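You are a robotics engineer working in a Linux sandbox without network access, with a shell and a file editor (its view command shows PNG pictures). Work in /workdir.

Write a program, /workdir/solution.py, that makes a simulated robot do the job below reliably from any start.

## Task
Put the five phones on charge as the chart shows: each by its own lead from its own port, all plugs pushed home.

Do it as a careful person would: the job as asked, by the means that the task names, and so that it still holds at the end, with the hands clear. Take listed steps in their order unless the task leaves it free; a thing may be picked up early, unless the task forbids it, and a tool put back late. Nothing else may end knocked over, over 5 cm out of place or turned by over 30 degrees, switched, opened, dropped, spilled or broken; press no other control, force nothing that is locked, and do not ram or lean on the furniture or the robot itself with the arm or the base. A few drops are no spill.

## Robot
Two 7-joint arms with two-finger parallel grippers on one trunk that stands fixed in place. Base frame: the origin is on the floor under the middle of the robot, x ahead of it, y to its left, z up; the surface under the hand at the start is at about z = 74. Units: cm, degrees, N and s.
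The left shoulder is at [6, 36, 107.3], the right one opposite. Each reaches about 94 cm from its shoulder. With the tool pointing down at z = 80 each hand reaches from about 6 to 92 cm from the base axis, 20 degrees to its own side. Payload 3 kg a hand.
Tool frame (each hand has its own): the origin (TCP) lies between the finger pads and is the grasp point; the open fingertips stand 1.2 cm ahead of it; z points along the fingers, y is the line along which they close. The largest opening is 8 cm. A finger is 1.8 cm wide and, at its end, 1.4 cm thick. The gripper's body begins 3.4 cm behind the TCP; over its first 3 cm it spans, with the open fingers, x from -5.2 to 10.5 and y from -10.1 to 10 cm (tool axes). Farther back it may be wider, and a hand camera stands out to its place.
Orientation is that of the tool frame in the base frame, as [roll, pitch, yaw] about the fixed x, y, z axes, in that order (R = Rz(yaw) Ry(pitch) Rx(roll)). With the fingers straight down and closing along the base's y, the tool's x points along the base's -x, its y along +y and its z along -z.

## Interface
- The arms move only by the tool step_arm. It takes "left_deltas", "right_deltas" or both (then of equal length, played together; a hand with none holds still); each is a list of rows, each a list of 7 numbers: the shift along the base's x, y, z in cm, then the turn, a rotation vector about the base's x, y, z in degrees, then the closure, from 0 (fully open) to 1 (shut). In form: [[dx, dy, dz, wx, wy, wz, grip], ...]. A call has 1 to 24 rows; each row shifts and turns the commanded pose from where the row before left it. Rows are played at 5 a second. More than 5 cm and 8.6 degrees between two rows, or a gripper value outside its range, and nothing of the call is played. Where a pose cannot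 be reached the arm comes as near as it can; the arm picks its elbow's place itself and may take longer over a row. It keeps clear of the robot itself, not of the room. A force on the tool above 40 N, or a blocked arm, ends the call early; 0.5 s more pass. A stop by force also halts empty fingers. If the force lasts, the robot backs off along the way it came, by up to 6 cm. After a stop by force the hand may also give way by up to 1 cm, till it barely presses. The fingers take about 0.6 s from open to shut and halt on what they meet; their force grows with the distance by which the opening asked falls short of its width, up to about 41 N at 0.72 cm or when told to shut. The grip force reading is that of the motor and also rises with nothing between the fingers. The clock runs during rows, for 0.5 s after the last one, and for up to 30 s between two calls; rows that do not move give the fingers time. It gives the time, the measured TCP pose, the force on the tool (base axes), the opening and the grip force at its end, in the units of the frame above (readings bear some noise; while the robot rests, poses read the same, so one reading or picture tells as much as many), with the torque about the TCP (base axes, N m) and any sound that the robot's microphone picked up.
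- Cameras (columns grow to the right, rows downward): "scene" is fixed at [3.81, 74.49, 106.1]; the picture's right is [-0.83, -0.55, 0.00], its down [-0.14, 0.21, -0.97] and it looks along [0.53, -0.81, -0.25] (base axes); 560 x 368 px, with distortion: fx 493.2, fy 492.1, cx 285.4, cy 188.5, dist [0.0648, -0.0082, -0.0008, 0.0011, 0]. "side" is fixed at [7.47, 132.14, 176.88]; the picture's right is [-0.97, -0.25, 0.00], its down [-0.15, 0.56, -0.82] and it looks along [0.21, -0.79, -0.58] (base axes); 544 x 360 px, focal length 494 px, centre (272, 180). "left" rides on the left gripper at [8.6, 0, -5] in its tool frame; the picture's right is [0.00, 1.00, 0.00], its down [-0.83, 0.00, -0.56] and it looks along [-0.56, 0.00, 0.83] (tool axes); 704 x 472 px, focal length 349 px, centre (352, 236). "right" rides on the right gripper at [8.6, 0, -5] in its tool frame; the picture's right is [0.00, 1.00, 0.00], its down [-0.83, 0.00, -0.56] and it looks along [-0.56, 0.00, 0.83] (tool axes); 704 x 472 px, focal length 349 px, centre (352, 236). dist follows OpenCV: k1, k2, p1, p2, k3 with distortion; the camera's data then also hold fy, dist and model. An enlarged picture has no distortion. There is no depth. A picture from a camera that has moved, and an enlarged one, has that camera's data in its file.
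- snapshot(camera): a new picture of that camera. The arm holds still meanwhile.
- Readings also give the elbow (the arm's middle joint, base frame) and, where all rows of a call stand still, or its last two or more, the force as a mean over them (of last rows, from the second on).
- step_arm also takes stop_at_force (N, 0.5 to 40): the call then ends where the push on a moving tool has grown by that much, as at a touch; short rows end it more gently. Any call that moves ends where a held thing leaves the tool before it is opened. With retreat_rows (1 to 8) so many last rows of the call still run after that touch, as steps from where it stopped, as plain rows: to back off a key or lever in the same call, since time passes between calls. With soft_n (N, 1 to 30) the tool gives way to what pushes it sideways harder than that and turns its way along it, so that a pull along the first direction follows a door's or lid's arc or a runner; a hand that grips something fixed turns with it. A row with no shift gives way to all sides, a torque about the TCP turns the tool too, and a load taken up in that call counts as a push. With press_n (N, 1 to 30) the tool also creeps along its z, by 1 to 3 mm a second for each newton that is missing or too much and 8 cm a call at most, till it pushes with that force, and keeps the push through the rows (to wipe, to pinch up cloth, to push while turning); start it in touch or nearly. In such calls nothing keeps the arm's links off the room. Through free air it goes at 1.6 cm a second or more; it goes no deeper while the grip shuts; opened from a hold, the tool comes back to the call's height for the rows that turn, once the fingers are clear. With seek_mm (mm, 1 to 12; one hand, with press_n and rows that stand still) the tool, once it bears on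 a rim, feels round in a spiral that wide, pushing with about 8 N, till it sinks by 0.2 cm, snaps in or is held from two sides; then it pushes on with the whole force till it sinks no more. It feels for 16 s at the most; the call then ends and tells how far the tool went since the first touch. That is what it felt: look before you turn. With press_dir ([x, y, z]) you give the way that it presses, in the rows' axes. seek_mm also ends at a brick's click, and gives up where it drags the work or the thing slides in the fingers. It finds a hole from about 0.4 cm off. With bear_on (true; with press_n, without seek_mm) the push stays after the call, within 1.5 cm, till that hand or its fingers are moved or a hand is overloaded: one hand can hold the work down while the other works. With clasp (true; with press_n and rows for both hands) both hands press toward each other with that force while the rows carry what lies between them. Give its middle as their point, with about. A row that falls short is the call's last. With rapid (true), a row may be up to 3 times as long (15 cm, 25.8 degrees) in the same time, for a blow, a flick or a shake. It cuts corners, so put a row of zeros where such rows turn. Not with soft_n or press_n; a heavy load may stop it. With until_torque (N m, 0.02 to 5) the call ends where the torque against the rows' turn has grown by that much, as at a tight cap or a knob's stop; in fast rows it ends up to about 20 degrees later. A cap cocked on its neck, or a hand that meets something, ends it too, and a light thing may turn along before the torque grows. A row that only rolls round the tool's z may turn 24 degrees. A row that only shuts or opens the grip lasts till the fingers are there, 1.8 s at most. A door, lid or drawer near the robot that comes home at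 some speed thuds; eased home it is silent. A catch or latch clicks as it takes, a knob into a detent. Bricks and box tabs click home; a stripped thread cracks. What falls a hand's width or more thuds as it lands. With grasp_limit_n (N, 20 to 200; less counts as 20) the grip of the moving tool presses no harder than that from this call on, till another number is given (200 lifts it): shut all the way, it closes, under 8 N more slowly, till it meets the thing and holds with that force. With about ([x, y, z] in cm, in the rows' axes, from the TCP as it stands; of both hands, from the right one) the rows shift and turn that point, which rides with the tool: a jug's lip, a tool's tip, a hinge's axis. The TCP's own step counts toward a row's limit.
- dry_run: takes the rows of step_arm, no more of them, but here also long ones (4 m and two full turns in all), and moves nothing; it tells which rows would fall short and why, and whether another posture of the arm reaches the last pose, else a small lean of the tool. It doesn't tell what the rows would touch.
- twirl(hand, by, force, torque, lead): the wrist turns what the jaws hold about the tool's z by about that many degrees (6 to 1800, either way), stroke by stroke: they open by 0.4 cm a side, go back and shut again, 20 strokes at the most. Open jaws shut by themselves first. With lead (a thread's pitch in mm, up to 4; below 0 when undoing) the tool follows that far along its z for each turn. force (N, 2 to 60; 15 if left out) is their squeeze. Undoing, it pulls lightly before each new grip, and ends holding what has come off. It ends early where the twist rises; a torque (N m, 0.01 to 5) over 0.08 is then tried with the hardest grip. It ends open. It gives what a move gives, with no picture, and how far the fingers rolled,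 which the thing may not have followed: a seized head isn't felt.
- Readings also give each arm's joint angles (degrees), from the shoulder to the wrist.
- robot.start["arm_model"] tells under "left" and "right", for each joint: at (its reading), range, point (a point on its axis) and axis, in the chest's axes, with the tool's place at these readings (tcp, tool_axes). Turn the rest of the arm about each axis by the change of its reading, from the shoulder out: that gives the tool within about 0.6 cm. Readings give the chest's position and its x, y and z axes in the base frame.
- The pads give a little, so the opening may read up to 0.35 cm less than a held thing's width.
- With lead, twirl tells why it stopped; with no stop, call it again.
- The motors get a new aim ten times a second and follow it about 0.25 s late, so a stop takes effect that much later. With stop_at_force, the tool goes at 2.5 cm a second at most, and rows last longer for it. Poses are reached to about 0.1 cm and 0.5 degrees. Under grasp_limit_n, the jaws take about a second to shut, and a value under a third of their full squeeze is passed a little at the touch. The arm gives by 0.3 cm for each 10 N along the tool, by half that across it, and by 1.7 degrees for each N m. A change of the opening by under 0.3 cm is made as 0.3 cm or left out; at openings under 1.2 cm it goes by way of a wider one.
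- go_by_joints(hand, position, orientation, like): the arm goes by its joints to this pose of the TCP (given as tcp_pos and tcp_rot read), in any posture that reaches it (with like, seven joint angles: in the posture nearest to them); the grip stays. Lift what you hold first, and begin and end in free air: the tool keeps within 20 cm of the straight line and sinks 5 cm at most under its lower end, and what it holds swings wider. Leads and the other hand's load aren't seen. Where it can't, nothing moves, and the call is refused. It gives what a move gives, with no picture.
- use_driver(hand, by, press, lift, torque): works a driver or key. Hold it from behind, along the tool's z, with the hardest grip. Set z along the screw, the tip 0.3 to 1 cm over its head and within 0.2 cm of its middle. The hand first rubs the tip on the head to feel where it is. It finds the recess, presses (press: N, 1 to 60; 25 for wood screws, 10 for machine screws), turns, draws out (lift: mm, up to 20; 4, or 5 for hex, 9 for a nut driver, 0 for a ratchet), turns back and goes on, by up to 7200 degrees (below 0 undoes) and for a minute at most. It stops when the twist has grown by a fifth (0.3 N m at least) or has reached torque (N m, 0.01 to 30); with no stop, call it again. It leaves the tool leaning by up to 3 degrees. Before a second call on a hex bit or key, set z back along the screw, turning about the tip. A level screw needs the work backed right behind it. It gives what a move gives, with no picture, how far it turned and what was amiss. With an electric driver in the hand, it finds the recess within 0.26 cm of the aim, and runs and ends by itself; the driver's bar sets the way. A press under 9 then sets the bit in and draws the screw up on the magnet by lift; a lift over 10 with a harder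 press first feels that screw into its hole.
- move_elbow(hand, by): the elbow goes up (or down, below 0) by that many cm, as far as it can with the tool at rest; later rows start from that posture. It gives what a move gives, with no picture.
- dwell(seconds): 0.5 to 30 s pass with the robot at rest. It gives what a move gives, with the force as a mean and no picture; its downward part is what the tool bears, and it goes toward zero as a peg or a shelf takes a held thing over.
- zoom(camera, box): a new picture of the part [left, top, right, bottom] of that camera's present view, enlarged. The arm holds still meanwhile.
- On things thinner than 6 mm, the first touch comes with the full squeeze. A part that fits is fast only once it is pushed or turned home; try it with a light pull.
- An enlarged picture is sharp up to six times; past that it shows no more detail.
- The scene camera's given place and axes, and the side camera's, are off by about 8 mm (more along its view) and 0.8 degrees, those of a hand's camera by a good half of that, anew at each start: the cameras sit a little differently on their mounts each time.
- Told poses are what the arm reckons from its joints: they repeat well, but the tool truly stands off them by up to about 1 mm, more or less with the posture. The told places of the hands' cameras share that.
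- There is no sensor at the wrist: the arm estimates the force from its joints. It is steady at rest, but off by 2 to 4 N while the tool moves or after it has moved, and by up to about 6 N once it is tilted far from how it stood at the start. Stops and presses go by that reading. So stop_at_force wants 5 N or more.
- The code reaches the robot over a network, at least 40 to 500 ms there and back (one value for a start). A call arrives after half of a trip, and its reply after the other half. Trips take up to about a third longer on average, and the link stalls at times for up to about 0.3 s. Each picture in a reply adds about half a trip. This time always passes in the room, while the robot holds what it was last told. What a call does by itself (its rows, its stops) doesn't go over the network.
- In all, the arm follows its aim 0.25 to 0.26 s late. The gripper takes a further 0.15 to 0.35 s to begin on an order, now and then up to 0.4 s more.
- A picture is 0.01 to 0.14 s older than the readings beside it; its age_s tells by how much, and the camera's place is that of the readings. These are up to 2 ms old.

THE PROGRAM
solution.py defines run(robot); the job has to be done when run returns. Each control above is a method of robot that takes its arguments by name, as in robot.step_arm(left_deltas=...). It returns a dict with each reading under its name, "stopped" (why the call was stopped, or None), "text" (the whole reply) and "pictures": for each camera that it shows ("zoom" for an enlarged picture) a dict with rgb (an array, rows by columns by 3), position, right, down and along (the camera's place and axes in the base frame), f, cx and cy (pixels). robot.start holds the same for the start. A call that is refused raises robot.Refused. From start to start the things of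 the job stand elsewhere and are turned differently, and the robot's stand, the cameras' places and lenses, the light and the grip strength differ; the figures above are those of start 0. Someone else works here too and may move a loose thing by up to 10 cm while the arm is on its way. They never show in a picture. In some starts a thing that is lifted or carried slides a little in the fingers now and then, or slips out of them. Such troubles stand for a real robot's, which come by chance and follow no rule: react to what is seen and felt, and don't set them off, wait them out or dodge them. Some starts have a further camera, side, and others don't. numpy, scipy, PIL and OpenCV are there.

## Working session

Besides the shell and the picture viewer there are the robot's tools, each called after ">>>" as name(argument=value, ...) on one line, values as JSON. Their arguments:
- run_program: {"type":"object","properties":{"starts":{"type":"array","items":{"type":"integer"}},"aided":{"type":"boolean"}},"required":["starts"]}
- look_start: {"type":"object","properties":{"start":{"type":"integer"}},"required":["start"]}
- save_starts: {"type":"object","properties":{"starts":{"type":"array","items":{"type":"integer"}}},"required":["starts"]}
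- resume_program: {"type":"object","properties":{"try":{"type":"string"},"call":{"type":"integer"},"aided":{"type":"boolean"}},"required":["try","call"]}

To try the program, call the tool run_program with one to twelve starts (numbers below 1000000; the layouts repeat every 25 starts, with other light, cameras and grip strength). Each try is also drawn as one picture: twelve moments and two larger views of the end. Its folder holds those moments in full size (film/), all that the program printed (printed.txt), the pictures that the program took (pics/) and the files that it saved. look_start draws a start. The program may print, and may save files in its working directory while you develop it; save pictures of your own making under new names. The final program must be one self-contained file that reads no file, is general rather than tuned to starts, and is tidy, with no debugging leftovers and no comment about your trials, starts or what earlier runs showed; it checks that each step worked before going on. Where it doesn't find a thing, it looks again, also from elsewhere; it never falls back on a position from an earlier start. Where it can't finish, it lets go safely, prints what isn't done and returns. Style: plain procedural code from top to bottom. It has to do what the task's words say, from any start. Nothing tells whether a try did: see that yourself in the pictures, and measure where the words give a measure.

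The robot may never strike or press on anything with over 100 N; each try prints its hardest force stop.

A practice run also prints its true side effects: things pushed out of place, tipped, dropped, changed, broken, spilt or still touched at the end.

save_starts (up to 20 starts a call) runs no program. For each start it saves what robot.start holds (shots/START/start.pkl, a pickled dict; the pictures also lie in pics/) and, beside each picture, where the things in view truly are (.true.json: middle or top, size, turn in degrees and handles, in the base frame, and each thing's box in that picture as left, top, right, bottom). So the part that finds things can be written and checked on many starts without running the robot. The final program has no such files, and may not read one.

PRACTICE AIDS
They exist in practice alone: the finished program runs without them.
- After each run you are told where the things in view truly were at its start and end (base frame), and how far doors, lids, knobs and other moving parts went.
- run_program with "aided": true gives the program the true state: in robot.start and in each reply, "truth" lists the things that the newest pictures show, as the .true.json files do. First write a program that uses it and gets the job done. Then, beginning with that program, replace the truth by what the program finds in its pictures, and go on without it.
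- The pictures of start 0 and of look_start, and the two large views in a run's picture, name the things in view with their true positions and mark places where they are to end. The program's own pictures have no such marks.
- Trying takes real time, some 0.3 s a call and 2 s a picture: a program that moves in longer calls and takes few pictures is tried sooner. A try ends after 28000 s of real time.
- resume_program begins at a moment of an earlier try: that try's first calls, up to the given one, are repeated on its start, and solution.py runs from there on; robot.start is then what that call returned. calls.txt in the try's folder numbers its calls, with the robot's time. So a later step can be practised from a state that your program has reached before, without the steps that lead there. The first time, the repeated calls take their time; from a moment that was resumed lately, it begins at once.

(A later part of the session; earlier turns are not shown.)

>>> run_program(starts=[30,32,34,39,31,47], aided=true)

```text
start 30: the program crashed; ended at 9 s after 10 calls; force stops 0; side effects: none; picture: runs/009_start30/film.png
truly, at the start (base frame, cm): blue charging lead middle [49.9, 10.3, 74.3]; blue flat plug middle [55.0, -15.3, 74.5], turned -165.0 degrees; blue oval plug middle [47.8, 36.3, 74.4], turned 8.0 degrees; pink charging lead middle [52.2, 0.8, 74.3]; pink flat plug middle [51.3, 27.0, 74.4], turned 0.0 degrees; pink oval plug middle [53.2, -25.3, 74.4], turned -178.0 degrees; white charging lead middle [41.5, 7.1, 74.2]; white flat plug middle [39.2, -19.0, 74.4], turned 175.0 degrees; white oval plug middle [44.1, 33.1, 74.4], turned -5.0 degrees; orange charging lead middle [49.0, -5.0, 74.3]; orange flat plug middle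 [55.3, 20.3, 74.4], turned -4.0 degrees; orange oval plug middle [44.2, -30.6, 74.4], turned 178.0 degrees; green charging lead middle [45.0, -5.1, 74.2]; green flat plug middle [44.0, 21.1, 74.4], turned -1.0 degrees; green oval plug middle [48.0, -31.0, 74.4], turned -174.0 degrees; purple cased phone middle [68.8, -18.3, 77.2], turned -90.0 degrees
truly, at the end (base frame, cm): blue charging lead middle [49.9, 10.3, 74.3]; blue flat plug middle [55.0, -15.3, 74.5], turned -165.0 degrees; blue oval plug middle [47.8, 36.3, 74.4], turned 8.0 degrees; pink charging lead middle [52.2, 0.8, 74.3]; pink flat plug middle [51.3, 27.0, 74.4], turned 0.0 degrees; pink oval plug middle [53.2, -25.3, 74.4], turned -178.0 degrees; white charging lead middle [41.5, 7.1, 74.2]; white flat plug middle [39.2, -19.0, 74.4], turned 175.0 degrees; white oval plug middle [44.1, 33.1, 74.4], turned -5.0 degrees; orange charging lead middle [49.0, -5.0, 74.3]; orange flat plug middle [55.3, 20.3, 74.4], turned -4.0 degrees; orange oval plug middle [44.2, -30.6, 74.4], turned 178.0 degrees; green charging lead middle [45.0, -5.1, 74.2]; green flat plug middle [44.0, 21.1, 74.4], turned -1.0 degrees; green oval plug middle [48.0, -31.0, 74.4], turned -174.0 degrees; purple cased phone middle [68.8, -18.3, 77.2], turned -90.0 degrees
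front 61.5 10.000000000000002
left [ 0.17904241 -0.12922372 -0.97603126 -0.00344394]
right [ 0.02084747  0.20871176 -0.33128801 -0.00736823]
Traceback (most recent call last):
  File "solution.py", line 450, in run
    keep(f'a{n:02d}',picture(job,h,c,9.0),truth=spy.last,name=name,hand=hand_pose(job,h),fx=fx,y0=y0)
    ~~~~^^^^^^^^^^^^^^^^^^^^^^^^^^^^^^^^^^^^^^^^^^^^^^^^^^^^^^^^^^^^^^^^^^^^^^^^^^^^^^^^^^^^^^^^^^^^^
TypeError: keep() got multiple values for argument 'name'

start 32: the program crashed; ended at 9 s after 10 calls; force stops 0; side effects: none; picture: runs/009_start32/film.png
truly, at the start (base frame, cm): blue charging lead middle [57.8, -7.9, 74.2]; blue flat plug middle [59.2, -34.2, 74.4], turned -177.0 degrees; blue oval plug middle [56.4, 18.2, 74.4], turned 3.0 degrees; pink charging lead middle [55.2, -15.8, 74.3]; pink flat plug middle [58.2, 10.3, 74.5], turned -11.0 degrees; pink oval plug middle [53.7, -41.9, 74.4], turned 177.0 degrees; white charging lead middle [46.3, 0.3, 74.2]; white flat plug middle [43.4, -25.8, 74.4], turned 174.0 degrees; white oval plug middle [49.4, 26.4, 74.4], turned -7.0 degrees; orange charging lead middle [47.1, -7.1, 74.2]; orange flat plug middle [46.3, 19.1, 74.4], turned 2.0 degrees; orange oval plug middle [48.0, -33.3, 74.4], turned -178.0 degrees; green charging lead middle [47.7, -7.8, 74.2]; green flat plug middle [52.0, 18.1, 74.4], turned -9.0 degrees; green oval plug middle [43.7, -33.7, 74.4], turned 171.0 degrees; teal cased phone middle [73.8, 9.9, 77.2], turned -90.0 degrees
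truly, at the end (base frame, cm): blue charging lead middle [57.8, -7.9, 74.2]; blue flat plug middle [59.2, -34.2, 74.4], turned -177.0 degrees; blue oval plug middle [56.4, 18.2, 74.4], turned 3.0 degrees; pink charging lead middle [55.2, -15.8, 74.3]; pink flat plug middle [58.2, 10.3, 74.5], turned -11.0 degrees; pink oval plug middle [53.7, -41.9, 74.4], turned 177.0 degrees; white charging lead middle [46.3, 0.3, 74.2]; white flat plug middle [43.4, -25.8, 74.4], turned 174.0 degrees; white oval plug middle [49.4, 26.4, 74.4], turned -7.0 degrees; orange charging lead middle [47.1, -7.1, 74.2]; orange flat plug middle [46.3, 19.1, 74.4], turned 2.0 degrees; orange oval plug middle [48.0, -33.3, 74.4], turned -178.0 degrees; green charging lead middle [47.7, -7.8, 74.2]; green flat plug middle [52.0, 18.1, 74.4], turned -9.0 degrees; green oval plug middle [43.7, -33.7, 74.4], turned 171.0 degrees; grey cased phone middle [73.8, -41.7, 77.2], turned -90.0 degrees
front 66.5 -5.0
left [-0.09128467 -0.18101849 -0.49577808  0.        ]
right [-0.85263875 -0.00889705 -0.32117647 -0.00409011]
Traceback (most recent call last):
  File "solution.py", line 450, in run
    keep(f'a{n:02d}',picture(job,h,c,9.0),truth=spy.last,name=name,hand=hand_pose(job,h),fx=fx,y0=y0)
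    ~~~~^^^^^^^^^^^^^^^^^^^^^^^^^^^^^^^^^^^^^^^^^^^^^^^^^^^^^^^^^^^^^^^^^^^^^^^^^^^^^^^^^^^^^^^^^^^^^
TypeError: keep() got multiple values for argument 'name'

start 34: the program crashed; ended at 8 s after 10 calls; force stops 0; side effects: none; picture: runs/009_start34/film.png
truly, at the start (base frame, cm): blue charging lead middle [55.3, 13.5, 74.3]; blue flat plug middle [52.0, -12.4, 74.4], turned 173.0 degrees; blue oval plug middle [58.4, 39.3, 74.4], turned -6.0 degrees; pink charging lead middle [55.8, 5.4, 74.2]; pink flat plug middle [55.9, 31.7, 74.4], turned 0.0 degrees; pink oval plug middle [55.5, -20.8, 74.4], turned 179.0 degrees; white charging lead middle [46.6, -1.1, 74.3]; white flat plug middle [47.6, -27.2, 74.4], turned -175.0 degrees; white oval plug middle [44.4, 24.8, 74.4], turned 3.0 degrees; orange charging lead middle [49.7, 6.8, 74.3]; orange flat plug middle [49.7, 32.7, 74.4], turned -6.0 degrees; orange oval plug middle [49.6, -19.1, 74.4], turned 178.0 degrees; green charging lead middle [49.1, 15.5, 74.2]; green flat plug middle [54.6, 41.2, 74.4], turned -12.0 degrees; green oval plug middle [44.0, -10.0, 74.4], turned 174.0 degrees; purple cased phone middle [73.8, -13.3, 77.2], turned -90.0 degrees
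truly, at the end (base frame, cm): blue charging lead middle [55.3, 13.5, 74.3]; blue flat plug middle [52.0, -12.4, 74.4], turned 173.0 degrees; blue oval plug middle [58.4, 39.3, 74.4], turned -6.0 degrees; pink charging lead middle [55.8, 5.4, 74.2]; pink flat plug middle [55.9, 31.7, 74.4], turned 0.0 degrees; pink oval plug middle [55.5, -20.8, 74.4], turned 179.0 degrees; white charging lead middle [46.6, -1.1, 74.3]; white flat plug middle [47.6, -27.2, 74.4], turned -175.0 degrees; white oval plug middle [44.4, 24.8, 74.4], turned 3.0 degrees; orange charging lead middle [49.7, 6.8, 74.3]; orange flat plug middle [49.7, 32.7, 74.4], turned -6.0 degrees; orange oval plug middle [49.6, -19.1, 74.4], turned 178.0 degrees; green charging lead middle [49.1, 15.5, 74.2]; green flat plug middle [54.6, 41.2, 74.4], turned -12.0 degrees; green oval plug middle [44.0, -10.0, 74.4], turned 174.0 degrees; purple cased phone middle [73.8, -13.3, 77.2], turned -90.0 degrees
front 66.5 15.000000000000002
left [ 0.04266347  0.12010105  0.36760528 -0.00463156]
right [-0.03124991  0.18330866  0.65831317 -0.01053059]
Traceback (most recent call last):
  File "solution.py", line 450, in run
    keep(f'a{n:02d}',picture(job,h,c,9.0),truth=spy.last,name=name,hand=hand_pose(job,h),fx=fx,y0=y0)
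    ~~~~^^^^^^^^^^^^^^^^^^^^^^^^^^^^^^^^^^^^^^^^^^^^^^^^^^^^^^^^^^^^^^^^^^^^^^^^^^^^^^^^^^^^^^^^^^^^^
TypeError: keep() got multiple values for argument 'name'

start 39: the program crashed; ended at 9 s after 10 calls; force stops 0; side effects: none; picture: runs/009_start39/film.png
truly, at the start (base frame, cm): blue charging lead middle [52.7, -3.3, 74.2]; blue flat plug middle [48.9, -29.2, 74.4], turned 172.0 degrees; blue oval plug middle [56.2, 22.6, 74.4], turned -8.0 degrees; pink charging lead middle [49.3, 9.2, 74.3]; pink flat plug middle [45.1, 34.8, 74.4], turned 12.0 degrees; pink oval plug middle [57.1, -15.6, 74.4], turned -158.0 degrees; white charging lead middle [41.3, 11.4, 74.3]; white flat plug middle [42.5, -14.8, 74.5], turned 179.0 degrees; white oval plug middle [40.4, 37.6, 74.4], turned 2.0 degrees; orange charging lead middle [42.1, -2.2, 74.2]; orange flat plug middle [43.4, 24.0, 74.4], turned -3.0 degrees; orange oval plug middle [41.0, -28.2, 74.4], turned 178.0 degrees; green charging lead middle [37.1, -3.9, 74.2]; green flat plug middle [36.7, 22.4, 74.4], turned 1.0 degrees; green oval plug middle [37.6, -30.1, 74.4], turned -179.0 degrees; purple cased phone middle [68.8, -18.3, 77.2], turned -90.0 degrees
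truly, at the end (base frame, cm): blue charging lead middle [52.7, -3.3, 74.2]; blue flat plug middle [48.9, -29.2, 74.4], turned 172.0 degrees; blue oval plug middle [56.2, 22.6, 74.4], turned -8.0 degrees; pink charging lead middle [49.3, 9.2, 74.3]; pink flat plug middle [45.1, 34.8, 74.4], turned 12.0 degrees; pink oval plug middle [57.1, -15.6, 74.4], turned -158.0 degrees; white charging lead middle [41.3, 11.4, 74.3]; white flat plug middle [42.5, -14.8, 74.5], turned 179.0 degrees; white oval plug middle [40.4, 37.6, 74.4], turned 2.0 degrees; orange charging lead middle [42.1, -2.2, 74.2]; orange flat plug middle [43.4, 24.0, 74.4], turned -3.0 degrees; orange oval plug middle [41.0, -28.2, 74.4], turned 178.0 degrees; green charging lead middle [37.1, -3.9, 74.2]; green flat plug middle [36.7, 22.4, 74.4], turned 1.0 degrees; green oval plug middle [37.6, -30.1, 74.4], turned -179.0 degrees; grey cased phone middle [68.8, -26.7, 77.2], turned -90.0 degrees
front 61.5 10.000000000000002
left [ 0.14129638  0.40371285 -0.64401356 -0.00755376]
right [ 0.43376937 -0.26906262 -0.60123982 -0.001673  ]
Traceback (most recent call last):
  File "solution.py", line 450, in run
    keep(f'a{n:02d}',picture(job,h,c,9.0),truth=spy.last,name=name,hand=hand_pose(job,h),fx=fx,y0=y0)
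    ~~~~^^^^^^^^^^^^^^^^^^^^^^^^^^^^^^^^^^^^^^^^^^^^^^^^^^^^^^^^^^^^^^^^^^^^^^^^^^^^^^^^^^^^^^^^^^^^^
TypeError: keep() got multiple values for argument 'name'

start 31: the program crashed; ended at 10 s after 10 calls; force stops 0; side effects: none; picture: runs/009_start31/film.png
truly, at the start (base frame, cm): blue charging lead middle [42.7, 2.9, 74.3]; blue flat plug middle [45.9, -22.8, 74.5], turned 178.0 degrees; blue oval plug middle [40.0, 28.8, 74.4], turned 6.0 degrees; pink charging lead middle [47.1, -7.0, 74.2]; pink flat plug middle [50.8, 19.0, 74.4], turned -7.0 degrees; pink oval plug middle [43.7, -32.9, 74.4], turned 174.0 degrees; white charging lead middle [45.3, 10.0, 74.3]; white flat plug middle [50.4, -15.6, 74.4], turned -176.0 degrees; white oval plug middle [39.8, 35.6, 74.4], turned 12.0 degrees; orange charging lead middle [44.7, -0.5, 74.3]; orange flat plug middle [51.1, 25.0, 74.4], turned -14.0 degrees; orange oval plug middle [38.4, -25.8, 74.5], turned 168.0 degrees; green charging lead middle [38.2, -17.8, 74.2]; green flat plug middle [31.5, 7.7, 74.4], turned 15.0 degrees; green oval plug middle [45.0, -43.0, 74.4], turned -165.0 degrees; teal cased phone middle [63.8, 19.9, 77.2], turned -90.0 degrees
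truly, at the end (base frame, cm): blue charging lead middle [42.7, 2.9, 74.3]; blue flat plug middle [45.9, -22.8, 74.5], turned 178.0 degrees; blue oval plug middle [40.0, 28.8, 74.4], turned 6.0 degrees; pink charging lead middle [47.1, -7.0, 74.2]; pink flat plug middle [50.8, 19.0, 74.4], turned -7.0 degrees; pink oval plug middle [43.7, -32.9, 74.4], turned 174.0 degrees; white charging lead middle [45.3, 10.0, 74.3]; white flat plug middle [50.4, -15.6, 74.4], turned -176.0 degrees; white oval plug middle [39.8, 35.6, 74.4], turned 12.0 degrees; orange charging lead middle [44.7, -0.5, 74.3]; orange flat plug middle [51.1, 25.0, 74.4], turned -14.0 degrees; orange oval plug middle [38.4, -25.8, 74.5], turned 168.0 degrees; green charging lead middle [38.2, -17.8, 74.2]; green flat plug middle [31.5, 7.7, 74.4], turned 15.0 degrees; green oval plug middle [45.0, -43.0, 74.4], turned -165.0 degrees; purple cased phone middle [63.8, -23.3, 77.2], turned -90.0 degrees
front 56.5 4.999999999999998
left [ 0.52391993 -0.34550651  0.40273006  0.0061564 ]
right [ 0.3046634  -0.27873943  0.01134507 -0.00238766]
Traceback (most recent call last):
  File "solution.py", line 450, in run
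    keep(f'a{n:02d}',picture(job,h,c,9.0),truth=spy.last,name=name,hand=hand_pose(job,h),fx=fx,y0=y0)
    ~~~~^^^^^^^^^^^^^^^^^^^^^^^^^^^^^^^^^^^^^^^^^^^^^^^^^^^^^^^^^^^^^^^^^^^^^^^^^^^^^^^^^^^^^^^^^^^^^
TypeError: keep() got multiple values for argument 'name'

start 47: the program crashed; ended at 11 s after 10 calls; force stops 0; side effects: none; picture: runs/009_start47/film.png
truly, at the start (base frame, cm): blue charging lead middle [46.8, 2.2, 74.2]; blue flat plug middle [43.9, -24.0, 74.4], turned 174.0 degrees; blue oval plug middle [49.7, 28.2, 74.4], turned -6.0 degrees; pink charging lead middle [52.2, -4.9, 74.2]; pink flat plug middle [52.9, 21.4, 74.4], turned -2.0 degrees; pink oval plug middle [51.5, -31.1, 74.4], turned 178.0 degrees; white charging lead middle [48.0, -9.9, 74.2]; white flat plug middle [46.4, -36.1, 74.4], turned 176.0 degrees; white oval plug middle [49.8, 16.3, 74.4], turned -4.0 degrees; orange charging lead middle [37.8, 1.6, 74.2]; orange flat plug middle [37.5, 27.9, 74.4], turned 1.0 degrees; orange oval plug middle [38.3, -24.6, 74.4], turned -179.0 degrees; green charging lead middle [35.2, -18.1, 74.2]; green flat plug middle [33.2, 8.2, 74.4], turned 5.0 degrees; green oval plug middle [37.5, -44.1, 74.4], turned -175.0 degrees; red cased phone middle [63.8, 23.3, 77.2], turned -90.0 degrees
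truly, at the end (base frame, cm): blue charging lead middle [46.8, 2.2, 74.2]; blue flat plug middle [43.9, -24.0, 74.4], turned 174.0 degrees; blue oval plug middle [49.7, 28.2, 74.4], turned -6.0 degrees; pink charging lead middle [52.2, -4.9, 74.2]; pink flat plug middle [52.9, 21.4, 74.4], turned -2.0 degrees; pink oval plug middle [51.5, -31.1, 74.4], turned 178.0 degrees; white charging lead middle [48.0, -9.9, 74.2]; white flat plug middle [46.4, -36.1, 74.4], turned 176.0 degrees; white oval plug middle [49.8, 16.3, 74.4], turned -4.0 degrees; orange charging lead middle [37.8, 1.6, 74.2]; orange flat plug middle [37.5, 27.9, 74.4], turned 1.0 degrees; orange oval plug middle [38.3, -24.6, 74.4], turned -179.0 degrees; green charging lead middle [35.2, -18.1, 74.2]; green flat plug middle [33.2, 8.2, 74.4], turned 5.0 degrees; green oval plug middle [37.5, -44.1, 74.4], turned -175.0 degrees; purple cased phone middle [63.8, -28.3, 77.2], turned -90.0 degrees
front 56.5 0.0
left [ 0.26121082 -0.00343828 -0.02667168  0.00159686]
right [0.31369051 0.51275612 0.05846728 0.00317093]
Traceback (most recent call last):
  File "solution.py", line 450, in run
    keep(f'a{n:02d}',picture(job,h,c,9.0),truth=spy.last,name=name,hand=hand_pose(job,h),fx=fx,y0=y0)
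    ~~~~^^^^^^^^^^^^^^^^^^^^^^^^^^^^^^^^^^^^^^^^^^^^^^^^^^^^^^^^^^^^^^^^^^^^^^^^^^^^^^^^^^^^^^^^^^^^^
TypeError: keep() got multiple values for argument 'name'
```

```bash
cd /workdir && sed -i "s/def keep(name, pic, \*\*extra):/def keep(fname, pic, **extra):/; s/pickle.dump(d, open(name+/pickle.dump(d, open(fname+/" exp1.py && cat src/a_head.py src/b_motion.py src/c_fixed.py exp1.py > solution.py; python3 -m pyflakes solution.py 2>&1 | head
```

```text
python3.13: No module named pyflakes
```

>>> run_program(starts=[30,32,34,39], aided=true)

```text
start 30: the program ran to its end; ended at 284 s after 152 calls; force stops 2, the hardest at 40 N; side effects: none; picture: runs/010_start30/film.png
truly, at the start (base frame, cm): blue charging lead middle [49.9, 10.3, 74.3]; blue flat plug middle [55.0, -15.3, 74.5], turned -165.0 degrees; blue oval plug middle [47.8, 36.3, 74.4], turned 8.0 degrees; pink charging lead middle [52.2, 0.8, 74.3]; pink flat plug middle [51.3, 27.0, 74.4], turned 0.0 degrees; pink oval plug middle [53.2, -25.3, 74.4], turned -178.0 degrees; white charging lead middle [41.5, 7.1, 74.2]; white flat plug middle [39.2, -19.0, 74.4], turned 175.0 degrees; white oval plug middle [44.1, 33.1, 74.4], turned -5.0 degrees; orange charging lead middle [49.0, -5.0, 74.3]; orange flat plug middle [55.3, 20.3, 74.4], turned -4.0 degrees; orange oval plug middle [44.2, -30.6, 74.4], turned 178.0 degrees; green charging lead middle [45.0, -5.1, 74.2]; green flat plug middle [44.0, 21.1, 74.4], turned -1.0 degrees; green oval plug middle [48.0, -31.0, 74.4], turned -174.0 degrees; purple cased phone middle [68.8, -18.3, 77.2], turned -90.0 degrees
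truly, at the end (base frame, cm): blue charging lead middle [47.4, 16.7, 75.2]; blue flat plug middle [60.3, 14.7, 77.2], turned -90.0 degrees; blue oval plug middle [59.9, 24.9, 77.1], turned -90.0 degrees; pink charging lead middle [47.6, 0.5, 75.2]; pink flat plug middle [60.3, 11.1, 77.3], turned -91.0 degrees; pink oval plug middle [59.9, -9.9, 77.1], turned -90.0 degrees; white charging lead middle [49.2, 16.7, 75.6]; white flat plug middle [59.8, 7.4, 77.2], turned -86.0 degrees; white oval plug middle [60.2, 33.3, 77.2], turned -90.0 degrees; orange charging lead middle [51.4, -6.8, 75.0]; orange flat plug middle [54.9, 18.6, 74.4], turned -16.0 degrees; orange oval plug middle [60.2, -26.7, 77.2], turned -90.0 degrees; green charging lead middle [48.1, -6.3, 75.4]; green flat plug middle [60.3, 0.3, 77.2], turned -90.0 degrees; green oval plug middle [60.2, -18.3, 77.2], turned -90.0 degrees; purple cased phone middle [68.8, -18.3, 77.2], turned -90.0 degrees
seek 10.8 [-1.46  0.01  1.2  -0.8  -2.9   0.4 ] [0.73, 0.02, 0.1]  sank and bears again, or is held from
      stopped stopped in row 6 (right hand): the force on the tool passed its limit at 40 N (the readings are from after the 95.1
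3 pink flat left [-10.2  17.    0.4] 90.0 90 [74.0, 74.9] z 75.37 w 1.5 t 102.4
    held [ 0.25 -0.01 -0.9 ] 90 1.5
      heard snap 117.9
    seek 10.5 [-1.44  0.03  1.04 -1.3  -3.4   0.3 ] [0.75, 0.05, 0.16]  sank and bears again, or is held from
4 pink oval right [ -8.2 -37.    0.4] -101.0 90 [74.0, 74.8] z 75.33 w 1.18 t 134.1
    held [ 0.22 -0.04 -0.97] 90 1.18
    seek 18.5 [-1.76  0.08  1.08 -0.4  -0.9   0.3 ] [0.3, 0.06, 0.11] 
5 green oval right [-13.6 -40.5   0.4] -83.0 90 [74.0, 74.8] z 75.31 w 1.2 t 174.2
    held [ 0.16 -0.02 -0.93] 90 1.2
      heard snap 186.7
    seek 7.9 [-1.41 -0.04  0.95  0.8  -2.    0.1 ] [0.6, -0.04, 0.05] t sank and bears again, or is held fro
6 orange oval right [-18.1 -40.    0.4] -86.0 90 [74.0, 74.8] z 75.31 w 1.2 t 201.4
    held [ 0.15 -0.01 -0.9 ] 90 1.2
      heard snap 213.1
    seek 6.7 [-1.43  0.05  1.    0.2  -1.9  -0.4 ] [0.59, -0.01, 0.05] t sank and bears again, or is held fro
      stopped stopped in row 6 (right hand): the arm was blocked (forearm on something outside); the commanded pose is now t 221.9
      stopped stopped in row 5 (left hand): the force on the tool changed by as much as was asked; the commanded pose now li 229.1
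7 blue oval left [-13.7  25.3   0.4] 58.0 90 [74.0, 74.8] z 75.52 w 1.18 t 230.4
    held [ 0.2  -0.02 -1.13] 90 1.18
    seek 18.7 [-1.74  0.05  1.26  0.1  -0.9  -3.  ] [0.28, 0.03, 0.12] 
      stopped stopped in row 6 (right hand): the arm was blocked (forearm on something outside); the commanded pose is now t 262.1
8 white oval left [-17.   24.2   0.4] 61.0 90 [74.0, 74.8] z 75.25 w 1.2 t 268.8
    held [ 0.08 -0.03 -0.84] 90 1.18
      heard snap 279.2
    seek 6.2 [-1.32  0.04  0.92 -0.4  -2.4  -0.2 ] [0.6, -0.01, 0.06]  sank and bears again, or is held from
blue flat (array([-1.2, -0. ,  0. ]), 0.0); pink flat (array([-1.2, -0. ,  0.1]), -1.0); white flat (array([-1.7, -0.1,  0. ]), 4.0); orange flat (array([-6.6, 14.7, -2.8]), 74.0); green flat (array([-1.2, -0. ,  0. ]), 0.0); blue oval (array([-1.6, -0. , -0.1]), 0.0); white oval (array([-1.3, -0. ,  0. ]), 0.0); pink oval (array([-1.6, -0. , -0.1]), 0.0); green oval (array([-1.3, -0. ,  0. ]), 0.0); orange oval (array([-1.3,  0. ,  0. ]), 0.0); 
left [('orange', 'flat')] 283.5 595

start 32: the program ran to its end; ended at 327 s after 168 calls; force stops 0; side effects: none; picture: runs/010_start32/film.png
truly, at the start (base frame, cm): blue charging lead middle [57.8, -7.9, 74.2]; blue flat plug middle [59.2, -34.2, 74.4], turned -177.0 degrees; blue oval plug middle [56.4, 18.2, 74.4], turned 3.0 degrees; pink charging lead middle [55.2, -15.8, 74.3]; pink flat plug middle [58.2, 10.3, 74.5], turned -11.0 degrees; pink oval plug middle [53.7, -41.9, 74.4], turned 177.0 degrees; white charging lead middle [46.3, 0.3, 74.2]; white flat plug middle [43.4, -25.8, 74.4], turned 174.0 degrees; white oval plug middle [49.4, 26.4, 74.4], turned -7.0 degrees; orange charging lead middle [47.1, -7.1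, 74.2]; orange flat plug middle [46.3, 19.1, 74.4], turned 2.0 degrees; orange oval plug middle [48.0, -33.3, 74.4], turned -178.0 degrees; green charging lead middle [47.7, -7.8, 74.2]; green flat plug middle [52.0, 18.1, 74.4], turned -9.0 degrees; green oval plug middle [43.7, -33.7, 74.4], turned 171.0 degrees; teal cased phone middle [73.8, 9.9, 77.2], turned -90.0 degrees
truly, at the end (base frame, cm): blue charging lead middle [54.7, -0.2, 75.2]; blue flat plug middle [65.3, -0.3, 77.2], turned -90.0 degrees; blue oval plug middle [65.2, 10.0, 77.3], turned -90.0 degrees; pink charging lead middle [52.4, -15.2, 75.2]; pink flat plug middle [65.3, -3.9, 77.2], turned -90.0 degrees; pink oval plug middle [64.7, -25.3, 77.5], turned -89.0 degrees; white charging lead middle [53.5, 3.4, 75.3]; white flat plug middle [65.3, -7.5, 77.2], turned -90.0 degrees; white oval plug middle [65.2, 18.3, 77.2], turned -90.0 degrees; orange charging lead middle [53.8, -25.9, 75.4]; orange flat plug middle [65.3, -11.1, 77.2], turned -90.0 degrees; orange oval plug middle [64.9, -41.6, 77.1], turned -89.0 degrees; green charging lead middle [53.9, -20.1, 75.5]; green flat plug middle [65.3, -14.7, 77.2], turned -90.0 degrees; green oval plug middle [64.8, -33.2, 77.1], turned -89.0 degrees; purple cased phone middle [73.8, -33.3, 77.2], turned -90.0 degrees
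0, 74.9] z 75.29 w 1.5 t 68.7
    held [ 0.27 -0.01 -0.94] 90 1.5
      heard snap 80.2
    seek 6.5 [-1.41  0.02  0.97 -0.3  -2.    0.3 ] [0.94, 0.11, 0.33]  sank and bears again, or is held from
      stopped stopped in row 5 (left hand): the force on the tool changed by as much as was asked; the commanded pose now li 95.2
3 orange flat left [-20.2  23.8   0.4] 80.0 90 [74.0, 74.9] z 75.58 w 1.48 t 96.4
    held [ 0.3  -0.05 -1.07] 90 1.48
      heard snap 109.2
    seek 7.8 [-1.42  0.    1.25  0.1  -3.1   1.3 ] [0.75, 0.0, 0.1]  sank and bears again, or is held from
      stopped stopped in row 5 (left hand): the force on the tool changed by as much as was asked; the commanded pose now li 123.7
4 pink flat left [-8.5 14.6  0.5] 67.0 88 [74.0, 75.0] z 75.61 w 1.48 t 125.0
    held [ 0.32 -0.04 -1.11] 88 1.48
      heard snap 138.1
    seek 8.9 [-1.44  0.04  1.25 -0.1  -2.7   0.5 ] [0.74, 0.05, 0.06]  sank and bears again, or is held from
5 pink oval right [-12.7 -36.9   0.4] -89.0 90 [74.0, 74.8] z 75.32 w 1.2 t 153.5
    held [ 0.03 -0.08 -0.89] 90 1.2
    seek 16.4 [-1.79 -0.35  1.81  1.1  -0.5  -1.7 ] [0.15, -0.37, 0.9] 
6 green oval right [-22.7 -29.3   0.4] -92.0 90 [74.0, 74.8] z 75.32 w 1.18 t 193.0
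    held [ 0.1  -0.06 -1.  ] 90 1.18
    seek 18.8 [-1.66  0.15  1.88  1.9  -0.7  -3.3 ] [0.26, 0.06, 0.9] 
7 orange oval right [-14.1 -31.6   0.4] -100.0 90 [74.0, 74.8] z 75.36 w 1.18 t 234.4
    held [ 0.12 -0.07 -0.98] 89 1.18
    seek 18.7 [-1.61  0.13  1.35  1.6  -2.   -3.3 ] [0.32, 0.08, 0.37] 
8 blue oval left [-10.   25.1   0.4] 73.0 90 [74.0, 74.9] z 75.34 w 1.18 t 275.1
    held [ 0.27 -0.03 -0.92] 90 1.18
      heard snap 294.5
    seek 14.8 [-1.44  0.17  1.09 -1.   -4.5  -1.  ] [0.63, 0.17, 0.15]  sank and bears again, or is held from
9 white oval left [-17.   33.7   0.4] 78.0 90 [74.0, 74.8] z 75.26 w 1.18 t 309.5
    held [ 0.22  0.   -0.82] 90 1.18
      heard snap 320.2
    seek 6.0 [-1.43  0.06  0.93 -0.5  -2.    0.4 ] [0.58, 0.04, 0.07]  sank and bears again, or is held from
blue flat (array([-1.2, -0. ,  0. ]), 0.0); pink flat (array([-1.2,  0. ,  0. ]), 0.0); white flat (array([-1.2,  0. ,  0. ]), 0.0); orange flat (array([-1.2,  0. ,  0. ]), 0.0); green flat (array([-1.2,  0. ,  0. ]), 0.0); blue oval (array([-1.3,  0.1,  0.1]), 0.0); white oval (array([-1.3,  0. ,  0. ]), 0.0); pink oval (array([-1.8, -0.4,  0.3]), 1.0); green oval (array([-1.7,  0.1, -0.1]), 1.0); orange oval (array([-1.6,  0.1, -0.1]), 1.0); 
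left [] 325.9 678

start 34: the program ran to its end; ended at 269 s after 168 calls; force stops 0; side effects: none; picture: runs/010_start34/film.png
truly, at the start (base frame, cm): blue charging lead middle [55.3, 13.5, 74.3]; blue flat plug middle [52.0, -12.4, 74.4], turned 173.0 degrees; blue oval plug middle [58.4, 39.3, 74.4], turned -6.0 degrees; pink charging lead middle [55.8, 5.4, 74.2]; pink flat plug middle [55.9, 31.7, 74.4], turned 0.0 degrees; pink oval plug middle [55.5, -20.8, 74.4], turned 179.0 degrees; white charging lead middle [46.6, -1.1, 74.3]; white flat plug middle [47.6, -27.2, 74.4], turned -175.0 degrees; white oval plug middle [44.4, 24.8, 74.4], turned 3.0 degrees; orange charging lead middle [49.7, 6.8, 74.3]; orange flat plug middle [49.7, 32.7, 74.4], turned -6.0 degrees; orange oval plug middle [49.6, -19.1, 74.4], turned 178.0 degrees; green charging lead middle [49.1, 15.5, 74.2]; green flat plug middle [54.6, 41.2, 74.4], turned -12.0 degrees; green oval plug middle [44.0, -10.0, 74.4], turned 174.0 degrees; purple cased phone middle [73.8, -13.3, 77.2], turned -90.0 degrees
truly, at the end (base frame, cm): blue charging lead middle [53.9, 20.1, 75.1]; blue flat plug middle [65.3, 19.7, 77.2], turned -90.0 degrees; blue oval plug middle [65.2, 30.0, 77.2], turned -90.0 degrees; pink charging lead middle [53.0, 4.4, 75.2]; pink flat plug middle [65.3, 16.1, 77.2], turned -90.0 degrees; pink oval plug middle [65.2, -4.9, 77.2], turned -90.0 degrees; white charging lead middle [55.0, 21.0, 75.6]; white flat plug middle [65.3, 12.5, 77.2], turned -90.0 degrees; white oval plug middle [65.2, 38.3, 77.2], turned -90.0 degrees; orange charging lead middle [54.1, -4.5, 75.4]; orange flat plug middle [65.3, 8.9, 77.2], turned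 -90.0 degrees; orange oval plug middle [65.2, -21.7, 77.2], turned -90.0 degrees; green charging lead middle [54.0, -0.4, 75.4]; green flat plug middle [65.3, 5.3, 77.2], turned -90.0 degrees; green oval plug middle [65.2, -13.3, 77.2], turned -90.0 degrees; purple cased phone middle [73.8, -13.3, 77.2], turned -90.0 degrees
 or is held from
3 orange flat left [-16.9  17.6   0.4] 78.0 90 [74.0, 74.9] z 75.32 w 1.49 t 90.7
    held [ 0.3   0.03 -0.81] 90 1.49
      heard snap 100.2
    seek 5.2 [-1.34 -0.    0.84  0.1  -2.7   1.  ] [0.79, -0.03, 0.05]  sank and bears again, or is held from
      stopped stopped in row 5 (left hand): the force on the tool changed by as much as was asked; the commanded pose now li 114.6
4 pink flat left [-10.6  16.7   0.4] 89.0 90 [74.0, 74.9] z 75.53 w 1.49 t 116.0
    held [ 0.27  0.   -1.09] 91 1.49
      heard snap 130.4
    seek 9.5 [-1.35  0.09  1.07 -1.8  -3.    0.7 ] [0.85, 0.07, 0.03]  sank and bears again, or is held from
5 pink oval right [-11.2 -38.4   0.4] -101.0 90 [74.0, 74.8] z 75.33 w 1.2 t 146.8
    held [ 0.14 -0.05 -0.99] 91 1.2
      heard snap 159.0
    seek 7.1 [-1.2   0.03  0.94  0.4  -2.7  -0.4 ] [0.79, 0.05, 0.03] t sank and bears again, or is held fro
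      stopped stopped in row 5 (right hand): the force on the tool changed by as much as was asked; the commanded pose now l 173.4
6 green oval right [-22.5 -25.5   0.4] -91.0 90 [74.0, 74.8] z 75.59 w 1.2 t 174.6
    held [ 0.23 -0.12 -1.13] 91 1.2
      heard snap 185.8
    seek 6.5 [-1.23  0.06  1.14  0.3  -3.1  -0.5 ] [0.79, 0.02, -0.02] t sank and bears again, or is held fro
7 orange oval right [-16.2 -37.3   0.4] -70.0 90 [74.0, 74.8] z 75.42 w 1.2 t 201.2
    held [ 0.17 -0.05 -1.  ] 90 1.2
      heard snap 210.9
    seek 5.4 [-1.24  0.08  0.97  0.4  -3.5  -0.2 ] [0.85, 0.14, 0.03] t sank and bears again, or is held fro
8 blue oval left [-4.2 24.8  0.4] 91.0 90 [74.0, 74.8] z 75.34 w 1.2 t 224.4
    held [ 0.22  0.01 -0.88] 90 1.2
      heard snap 239.4
    seek 10.3 [-1.32  0.09  0.89 -0.6  -3.2   0.9 ] [0.78, 0.17, -0.04]  sank and bears again, or is held from
9 white oval left [-22.8  13.7   0.4] 61.0 90 [74.0, 74.8] z 75.36 w 1.2 t 252.4
    held [ 0.21  0.07 -0.95] 93 1.2
      heard snap 262.8
    seek 6.4 [-1.25 -0.01  0.91 -0.2  -3.8   0.7 ] [0.78, -0.08, 0.05]  sank and bears again, or is held from
blue flat (array([-1.2, -0. ,  0. ]), 0.0); pink flat (array([-1.2,  0. ,  0. ]), 0.0); white flat (array([-1.2, -0. ,  0. ]), 0.0); orange flat (array([-1.2, -0. ,  0. ]), 0.0); green flat (array([-1.2, -0. ,  0. ]), 0.0); blue oval (array([-1.3,  0.1,  0. ]), 0.0); white oval (array([-1.3, -0. ,  0. ]), 0.0); pink oval (array([-1.3, -0. ,  0. ]), 0.0); green oval (array([-1.3, -0. ,  0. ]), 0.0); orange oval (array([-1.3,  0. ,  0. ]), 0.0); 
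left [] 268.8 603

start 39: the program ran to its end; ended at 316 s after 152 calls; force stops 1, the hardest at 40 N; side effects: none; picture: runs/010_start39/film.png
truly, at the start (base frame, cm): blue charging lead middle [52.7, -3.3, 74.2]; blue flat plug middle [48.9, -29.2, 74.4], turned 172.0 degrees; blue oval plug middle [56.2, 22.6, 74.4], turned -8.0 degrees; pink charging lead middle [49.3, 9.2, 74.3]; pink flat plug middle [45.1, 34.8, 74.4], turned 12.0 degrees; pink oval plug middle [57.1, -15.6, 74.4], turned -158.0 degrees; white charging lead middle [41.3, 11.4, 74.3]; white flat plug middle [42.5, -14.8, 74.5], turned 179.0 degrees; white oval plug middle [40.4, 37.6, 74.4], turned 2.0 degrees; orange charging lead middle [42.1, -2.2, 74.2]; orange flat plug middle [43.4, 24.0, 74.4], turned -3.0 degrees; orange oval plug middle [41.0, -28.2, 74.4], turned 178.0 degrees; green charging lead middle [37.1, -3.9, 74.2]; green flat plug middle [36.7, 22.4, 74.4], turned 1.0 degrees; green oval plug middle [37.6, -30.1, 74.4], turned -179.0 degrees; purple cased phone middle [68.8, -18.3, 77.2], turned -90.0 degrees
truly, at the end (base frame, cm): blue charging lead middle [55.4, 12.8, 75.8]; blue flat plug middle [60.3, 14.7, 77.2], turned -90.0 degrees; blue oval plug middle [60.0, 26.5, 75.5], turned -94.0 degrees; pink charging lead middle [49.5, -3.1, 74.7]; pink flat plug middle [60.3, 11.1, 77.2], turned -90.0 degrees; pink oval plug middle [59.6, -21.0, 74.4], turned -104.0 degrees; white charging lead middle [52.9, 19.3, 77.7]; white flat plug middle [60.3, 7.5, 77.2], turned -90.0 degrees; white oval plug middle [60.0, 33.7, 75.5], turned -93.0 degrees; orange charging lead middle [46.0, -8.4, 74.9]; orange flat plug middle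 [42.9, 16.9, 74.4], turned -4.0 degrees; orange oval plug middle [59.9, -26.7, 77.2], turned -89.0 degrees; green charging lead middle [47.3, -10.1, 75.2]; green flat plug middle [60.0, 0.3, 77.3], turned -90.0 degrees; green oval plug middle [59.7, -18.8, 77.4], turned -89.0 degrees; purple cased phone middle [68.7, -18.4, 77.6], turned -88.0 degrees
s much as was asked; the commanded pose now l 38.9
1 white flat right [-19.  -24.8   0.5] -91.0 89 [74.0, 75.0] z 75.57 w 1.47 t 40.2
    held [ 0.37 -0.03 -1.12] 90 1.47
      heard snap 50.2
    seek 4.7 [-1.4   0.07  1.13  0.1  -2.4  -0.3 ] [0.79, 0.04, 0.03] t sank and bears again, or is held fro
2 green flat left [-24.8  12.4   0.4] 91.0 90 [74.0, 74.9] z 75.36 w 1.52 t 67.5
    held [ 0.28  0.05 -0.78] 89 1.52
    seek 11.5 [-1.68 -0.04  0.99  0.5  -2.6   1.  ] [0.45, -0.01, 0.04]  sank and bears again, or is held from
      stopped stopped in row 5 (left hand): the force on the tool changed by as much as was asked; the commanded pose now li 97.5
      stopped stopped in row 1 (left hand): the force on the tool passed its limit at 40 N (the readings are from after the  98.5
3 orange flat left [-18.1  14.1   0.4] 87.0 90 [74.0, 74.9] z 75.93 w 1.41 t 98.5
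    held [-14.52  20.18  -4.26] 90 0.0
    seek 19.1 [-0.98 -0.31  1.24 -0.1  -0.1  -0.5 ] [-0.01, -0.31, -0.16] 
4 pink flat left [-16.3  24.9   0.4] 101.0 90 [74.0, 74.9] z 75.29 w 1.5 t 139.6
    held [ 0.39  0.03 -0.88] 91 1.5
      heard snap 151.1
    seek 6.1 [-1.51 -0.02  0.9   0.   -2.3   0.7 ] [0.75, -0.01, 0.07]  sank and bears again, or is held from
5 green oval right [-23.8 -42.5   0.4] -85.0 90 [74.0, 74.8] z 75.37 w 1.19 t 167.7
    held [ 0.19 -0.05 -1.02] 90 1.19
    seek 18.5 [-1.79 -0.45  1.55  0.5  -0.3  -1.8 ] [0.18, -0.49, 0.55] 
6 orange oval right [-20.5 -38.3   0.4] -92.0 90 [74.0, 74.8] z 75.25 w 1.19 t 208.2
    held [ 0.06 -0.02 -0.83] 90 1.19
    seek 18.7 [-1.64  0.05  0.96  1.1  -1.8  -2.  ] [0.26, 0.05, 0.1] 
7 blue oval left [-4.7 20.4  0.4] -74.0 90 [74.0, 74.8] z 75.29 w 1.19 t 247.8
    held [ 0.21  0.01 -0.88] 90 1.19
    seek 18.5 [-2.13  0.7   0.9   0.1  -0.9  -2.  ] [0.06, 0.72, 0.01] 
8 white oval left [-15.4  12.4   0.4] -67.0 90 [74.0, 74.9] z 75.32 w 1.19 t 287.2
    held [ 0.2   0.02 -0.83] 90 1.19
    seek 18.5 [-2.   -0.29  0.52 -0.1  -0.4  -1.2 ] [0.14, -0.31, -0.23] 
blue flat (array([-1.2, -0. ,  0. ]), 0.0); pink flat (array([-1.2, -0. ,  0. ]), 0.0); white flat (array([-1.2, -0. ,  0. ]), 0.0); orange flat (array([-18.6,  13. ,  -2.8]), 86.0); green flat (array([-1.5, -0. ,  0.1]), 0.0); blue oval (array([-1.5,  1.6, -1.7]), -4.0); white oval (array([-1.5,  0.4, -1.7]), -3.0); pink oval (array([ -1.9, -11.1,  -2.8]), -14.0); green oval (array([-1.8, -0.5,  0.2]), 1.0); orange oval (array([-1.6,  0. ,  0. ]), 1.0); 
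left [('pink', 'oval')] 315.4 671
```

```bash
cd /workdir && cat > ov.py <<'EOF'
import sys,pickle,glob,cv2,numpy as np
exec(open('src/a_head.py').read())
from mont import mont
def ortho(l,r,step=0.15):
    fx,y0=l['fx'],l['y0']
    xs=fx+np.arange(6,-32,-step); ys=y0+np.arange(48,-60,-step)
    P=grid_points(xs,ys,74.4)
    a=sample(l['rgb'],project(l,P)); b=sample(r['rgb'],project(r,P))
    im=np.where((P[...,1:2]>y0-6),a,b)
    return np.nan_to_num(im).astype(np.uint8)[:,:,::-1].copy()
if __name__=='__main__':
    D=sys.argv[1]; ims=[]
    fs=sorted(glob.glob(D+'/o*_left.pkl'))
    if len(sys.argv)>2: fs=[fs[int(k)] for k in sys.argv[2].split(',')]
    for f in fs:
        im=ortho(pickle.load(open(f,'rb')),pickle.load(open(f.replace('_left','_right'),'rb')))
        cv2.putText(im,f[-12:-9],(4,16),0,0.5,(0,0,255),1); ims.append(im)
    cv2.imwrite('view/a.png',mont(ims,2,1))
EOF
python3 ov.py runs/010_start39; head -30 runs/010_start30/printed.txt | cut -c1-200
```

```text
front 61.5 10.000000000000002
left [ 0.17904241 -0.12922372 -0.97603126 -0.00344394]
right [ 0.02084747  0.20871176 -0.33128801 -0.00736823]
0 blue flat right [ -6.5 -25.3   0.5] -75.0 89 [74.0, 74.9] z 75.51 w 1.49 t 13.9
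    held [ 0.2  -0.04 -0.98] 90 1.49
      heard snap 24.6
    seek 5.8 [-1.4   0.01  1.1   0.2  -2.8  -0.7 ] [0.72, 0.0, 0.07] t sank and bears again, or is held fro
1 white flat right [-22.3 -29.    0.4] -95.0 90 [74.0, 74.9] z 75.27 w 1.54 t 41.2
    held [ 0.32  0.01 -0.8 ] 90 1.54
    seek 9.6 [-1.85  0.08  1.11 -0.3  -2.2  -0.4 ] [0.31, -0.01, 0.23] t sank and bears again, or is held fro
      stopped stopped in row 6 (right hand): the force on the tool passed its limit at 40 N (the readings are from after the 63.4
      stopped stopped in row 5 (left hand): the force on the tool changed by as much as was asked; the commanded pose now li 70.4
2 green flat left [-17.5  11.1   0.4] 88.0 90 [74.0, 74.9] z 75.58 w 1.49 t 71.7
    held [ 0.32  0.01 -1.06] 92 1.49
      heard snap 87.7
    seek 10.8 [-1.46  0.01  1.2  -0.8  -2.9   0.4 ] [0.73, 0.02, 0.1]  sank and bears again, or is held from
      stopped stopped in row 6 (right hand): the force on the tool passed its limit at 40 N (the readings are from after the 95.1
3 pink flat left [-10.2  17.    0.4] 90.0 90 [74.0, 74.9] z 75.37 w 1.5 t 102.4
    held [ 0.25 -0.01 -0.9 ] 90 1.5
      heard snap 117.9
    seek 10.5 [-1.44  0.03  1.04 -1.3  -3.4   0.3 ] [0.75, 0.05, 0.16]  sank and bears again, or is held from
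4 pink oval right [ -8.2 -37.    0.4] -101.0 90 [74.0, 74.8] z 75.33 w 1.18 t 134.1
    held [ 0.22 -0.04 -0.97] 90 1.18
    seek 18.5 [-1.76  0.08  1.08 -0.4  -0.9   0.3 ] [0.3, 0.06, 0.11] 
5 green oval right [-13.6 -40.5   0.4] -83.0 90 [74.0, 74.8] z 75.31 w 1.2 t 174.2
    held [ 0.16 -0.02 -0.93] 90 1.2
      heard snap 186.7
    seek 7.9 [-1.41 -0.04  0.95  0.8  -2.    0.1 ] [0.6, -0.04, 0.05] t sank and bears again, or is held fro
6 orange oval right [-18.1 -40.    0.4] -86.0 90 [74.0, 74.8] z 75.31 w 1.2 t 201.4
    held [ 0.15 -0.01 -0.9 ] 90 1.2
```

View /workdir/view/a.png

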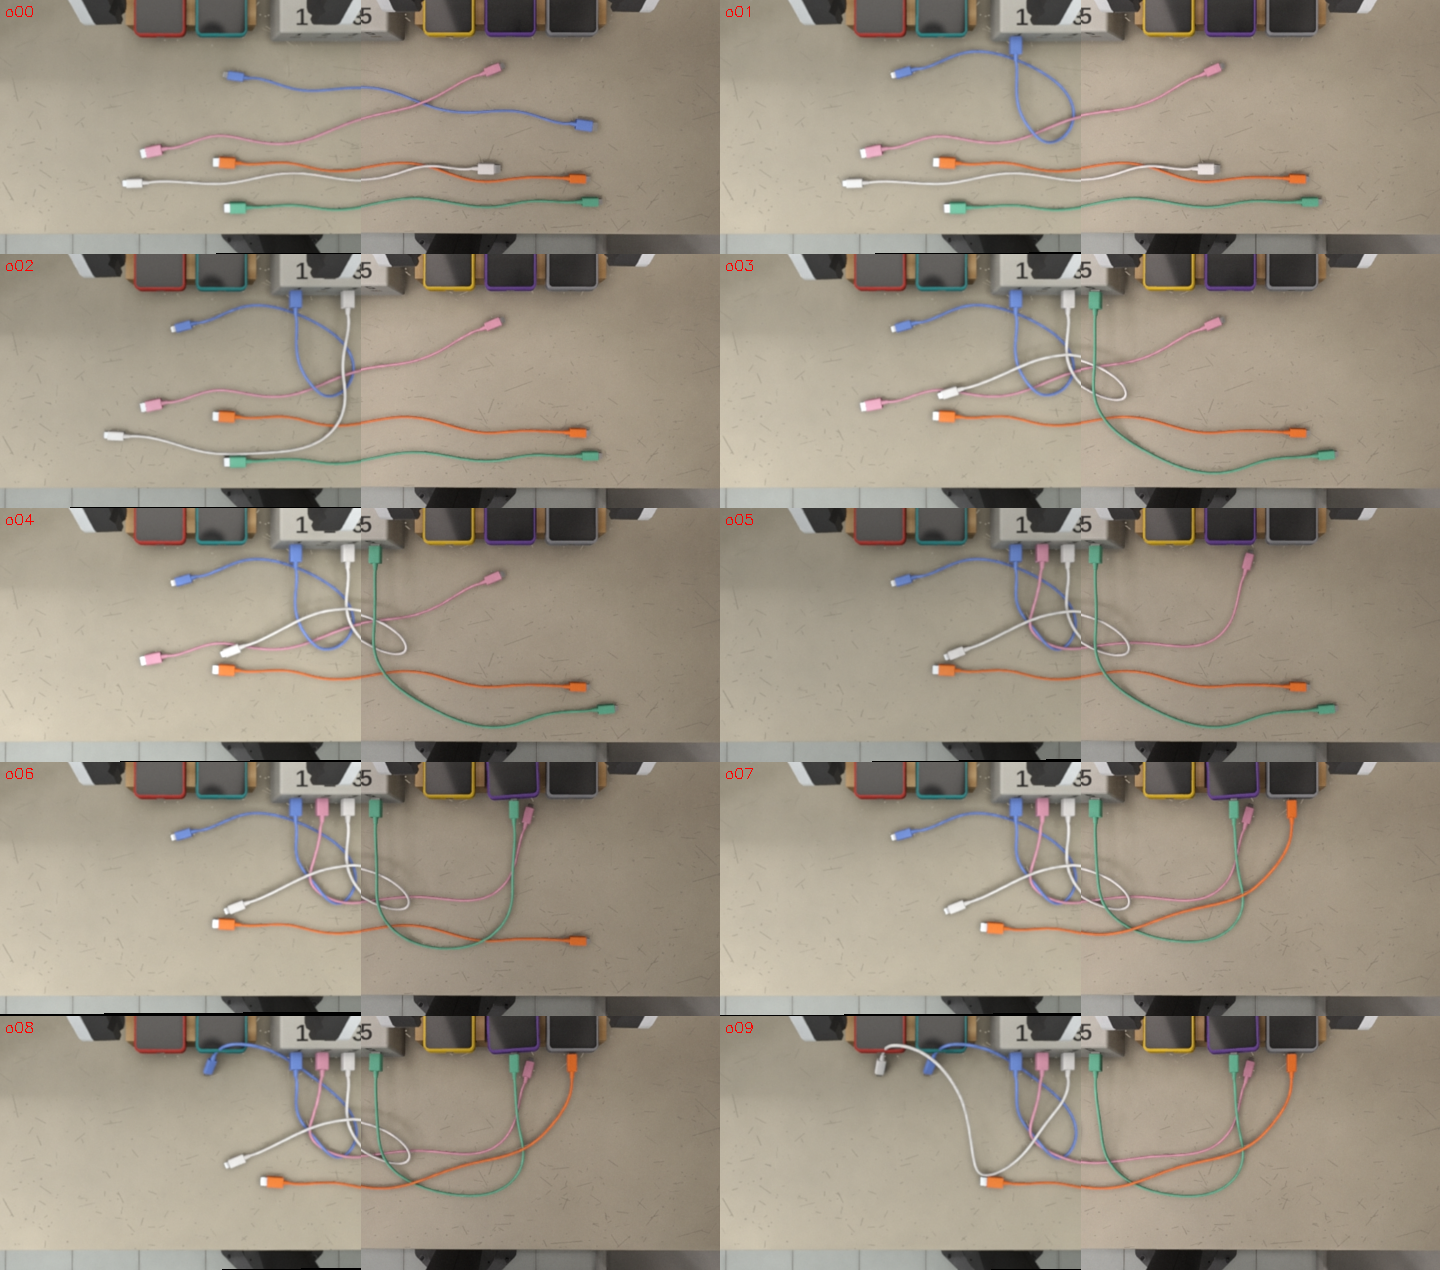

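```bash
cd /workdir && python3 pk.py view/a.png 4 0.5 runs/010_start30/{c00,c01,c04,c08}.pkl runs/010_start32/{c01,c05,c06,c09}.pkl runs/010_start39/{c01,c02,c05,c08}.pkl runs/010_start34/{a01,b01,a09,b09}.pkl runs/010_start39/{a03,b03,a08,b08}.pkl; grep -n "" runs/010_start39/calls.txt | sed -n '105,122p' | tr '\n' ';'
```

```text
105:105 202.4 s step_arm;106:106 202.5 s zoom;107:107 204.0 s step_arm;108:108 204.1 s zoom;109:109 205.1 s step_arm;110:110 206.8 s step_arm;111:111 208.2 s step_arm;112:112 212.3 s step_arm;113:113 213.2 s step_arm;114:114 213.3 s zoom;115:115 231.9 s step_arm;116:116 233.6 s step_arm;117:117 235.0 s step_arm;118:118 237.7 s step_arm;119:119 237.8 s snapshot;120:120 238.1 s snapshot;121:121 242.4 s step_arm;122:122 242.5 s zoom;
```

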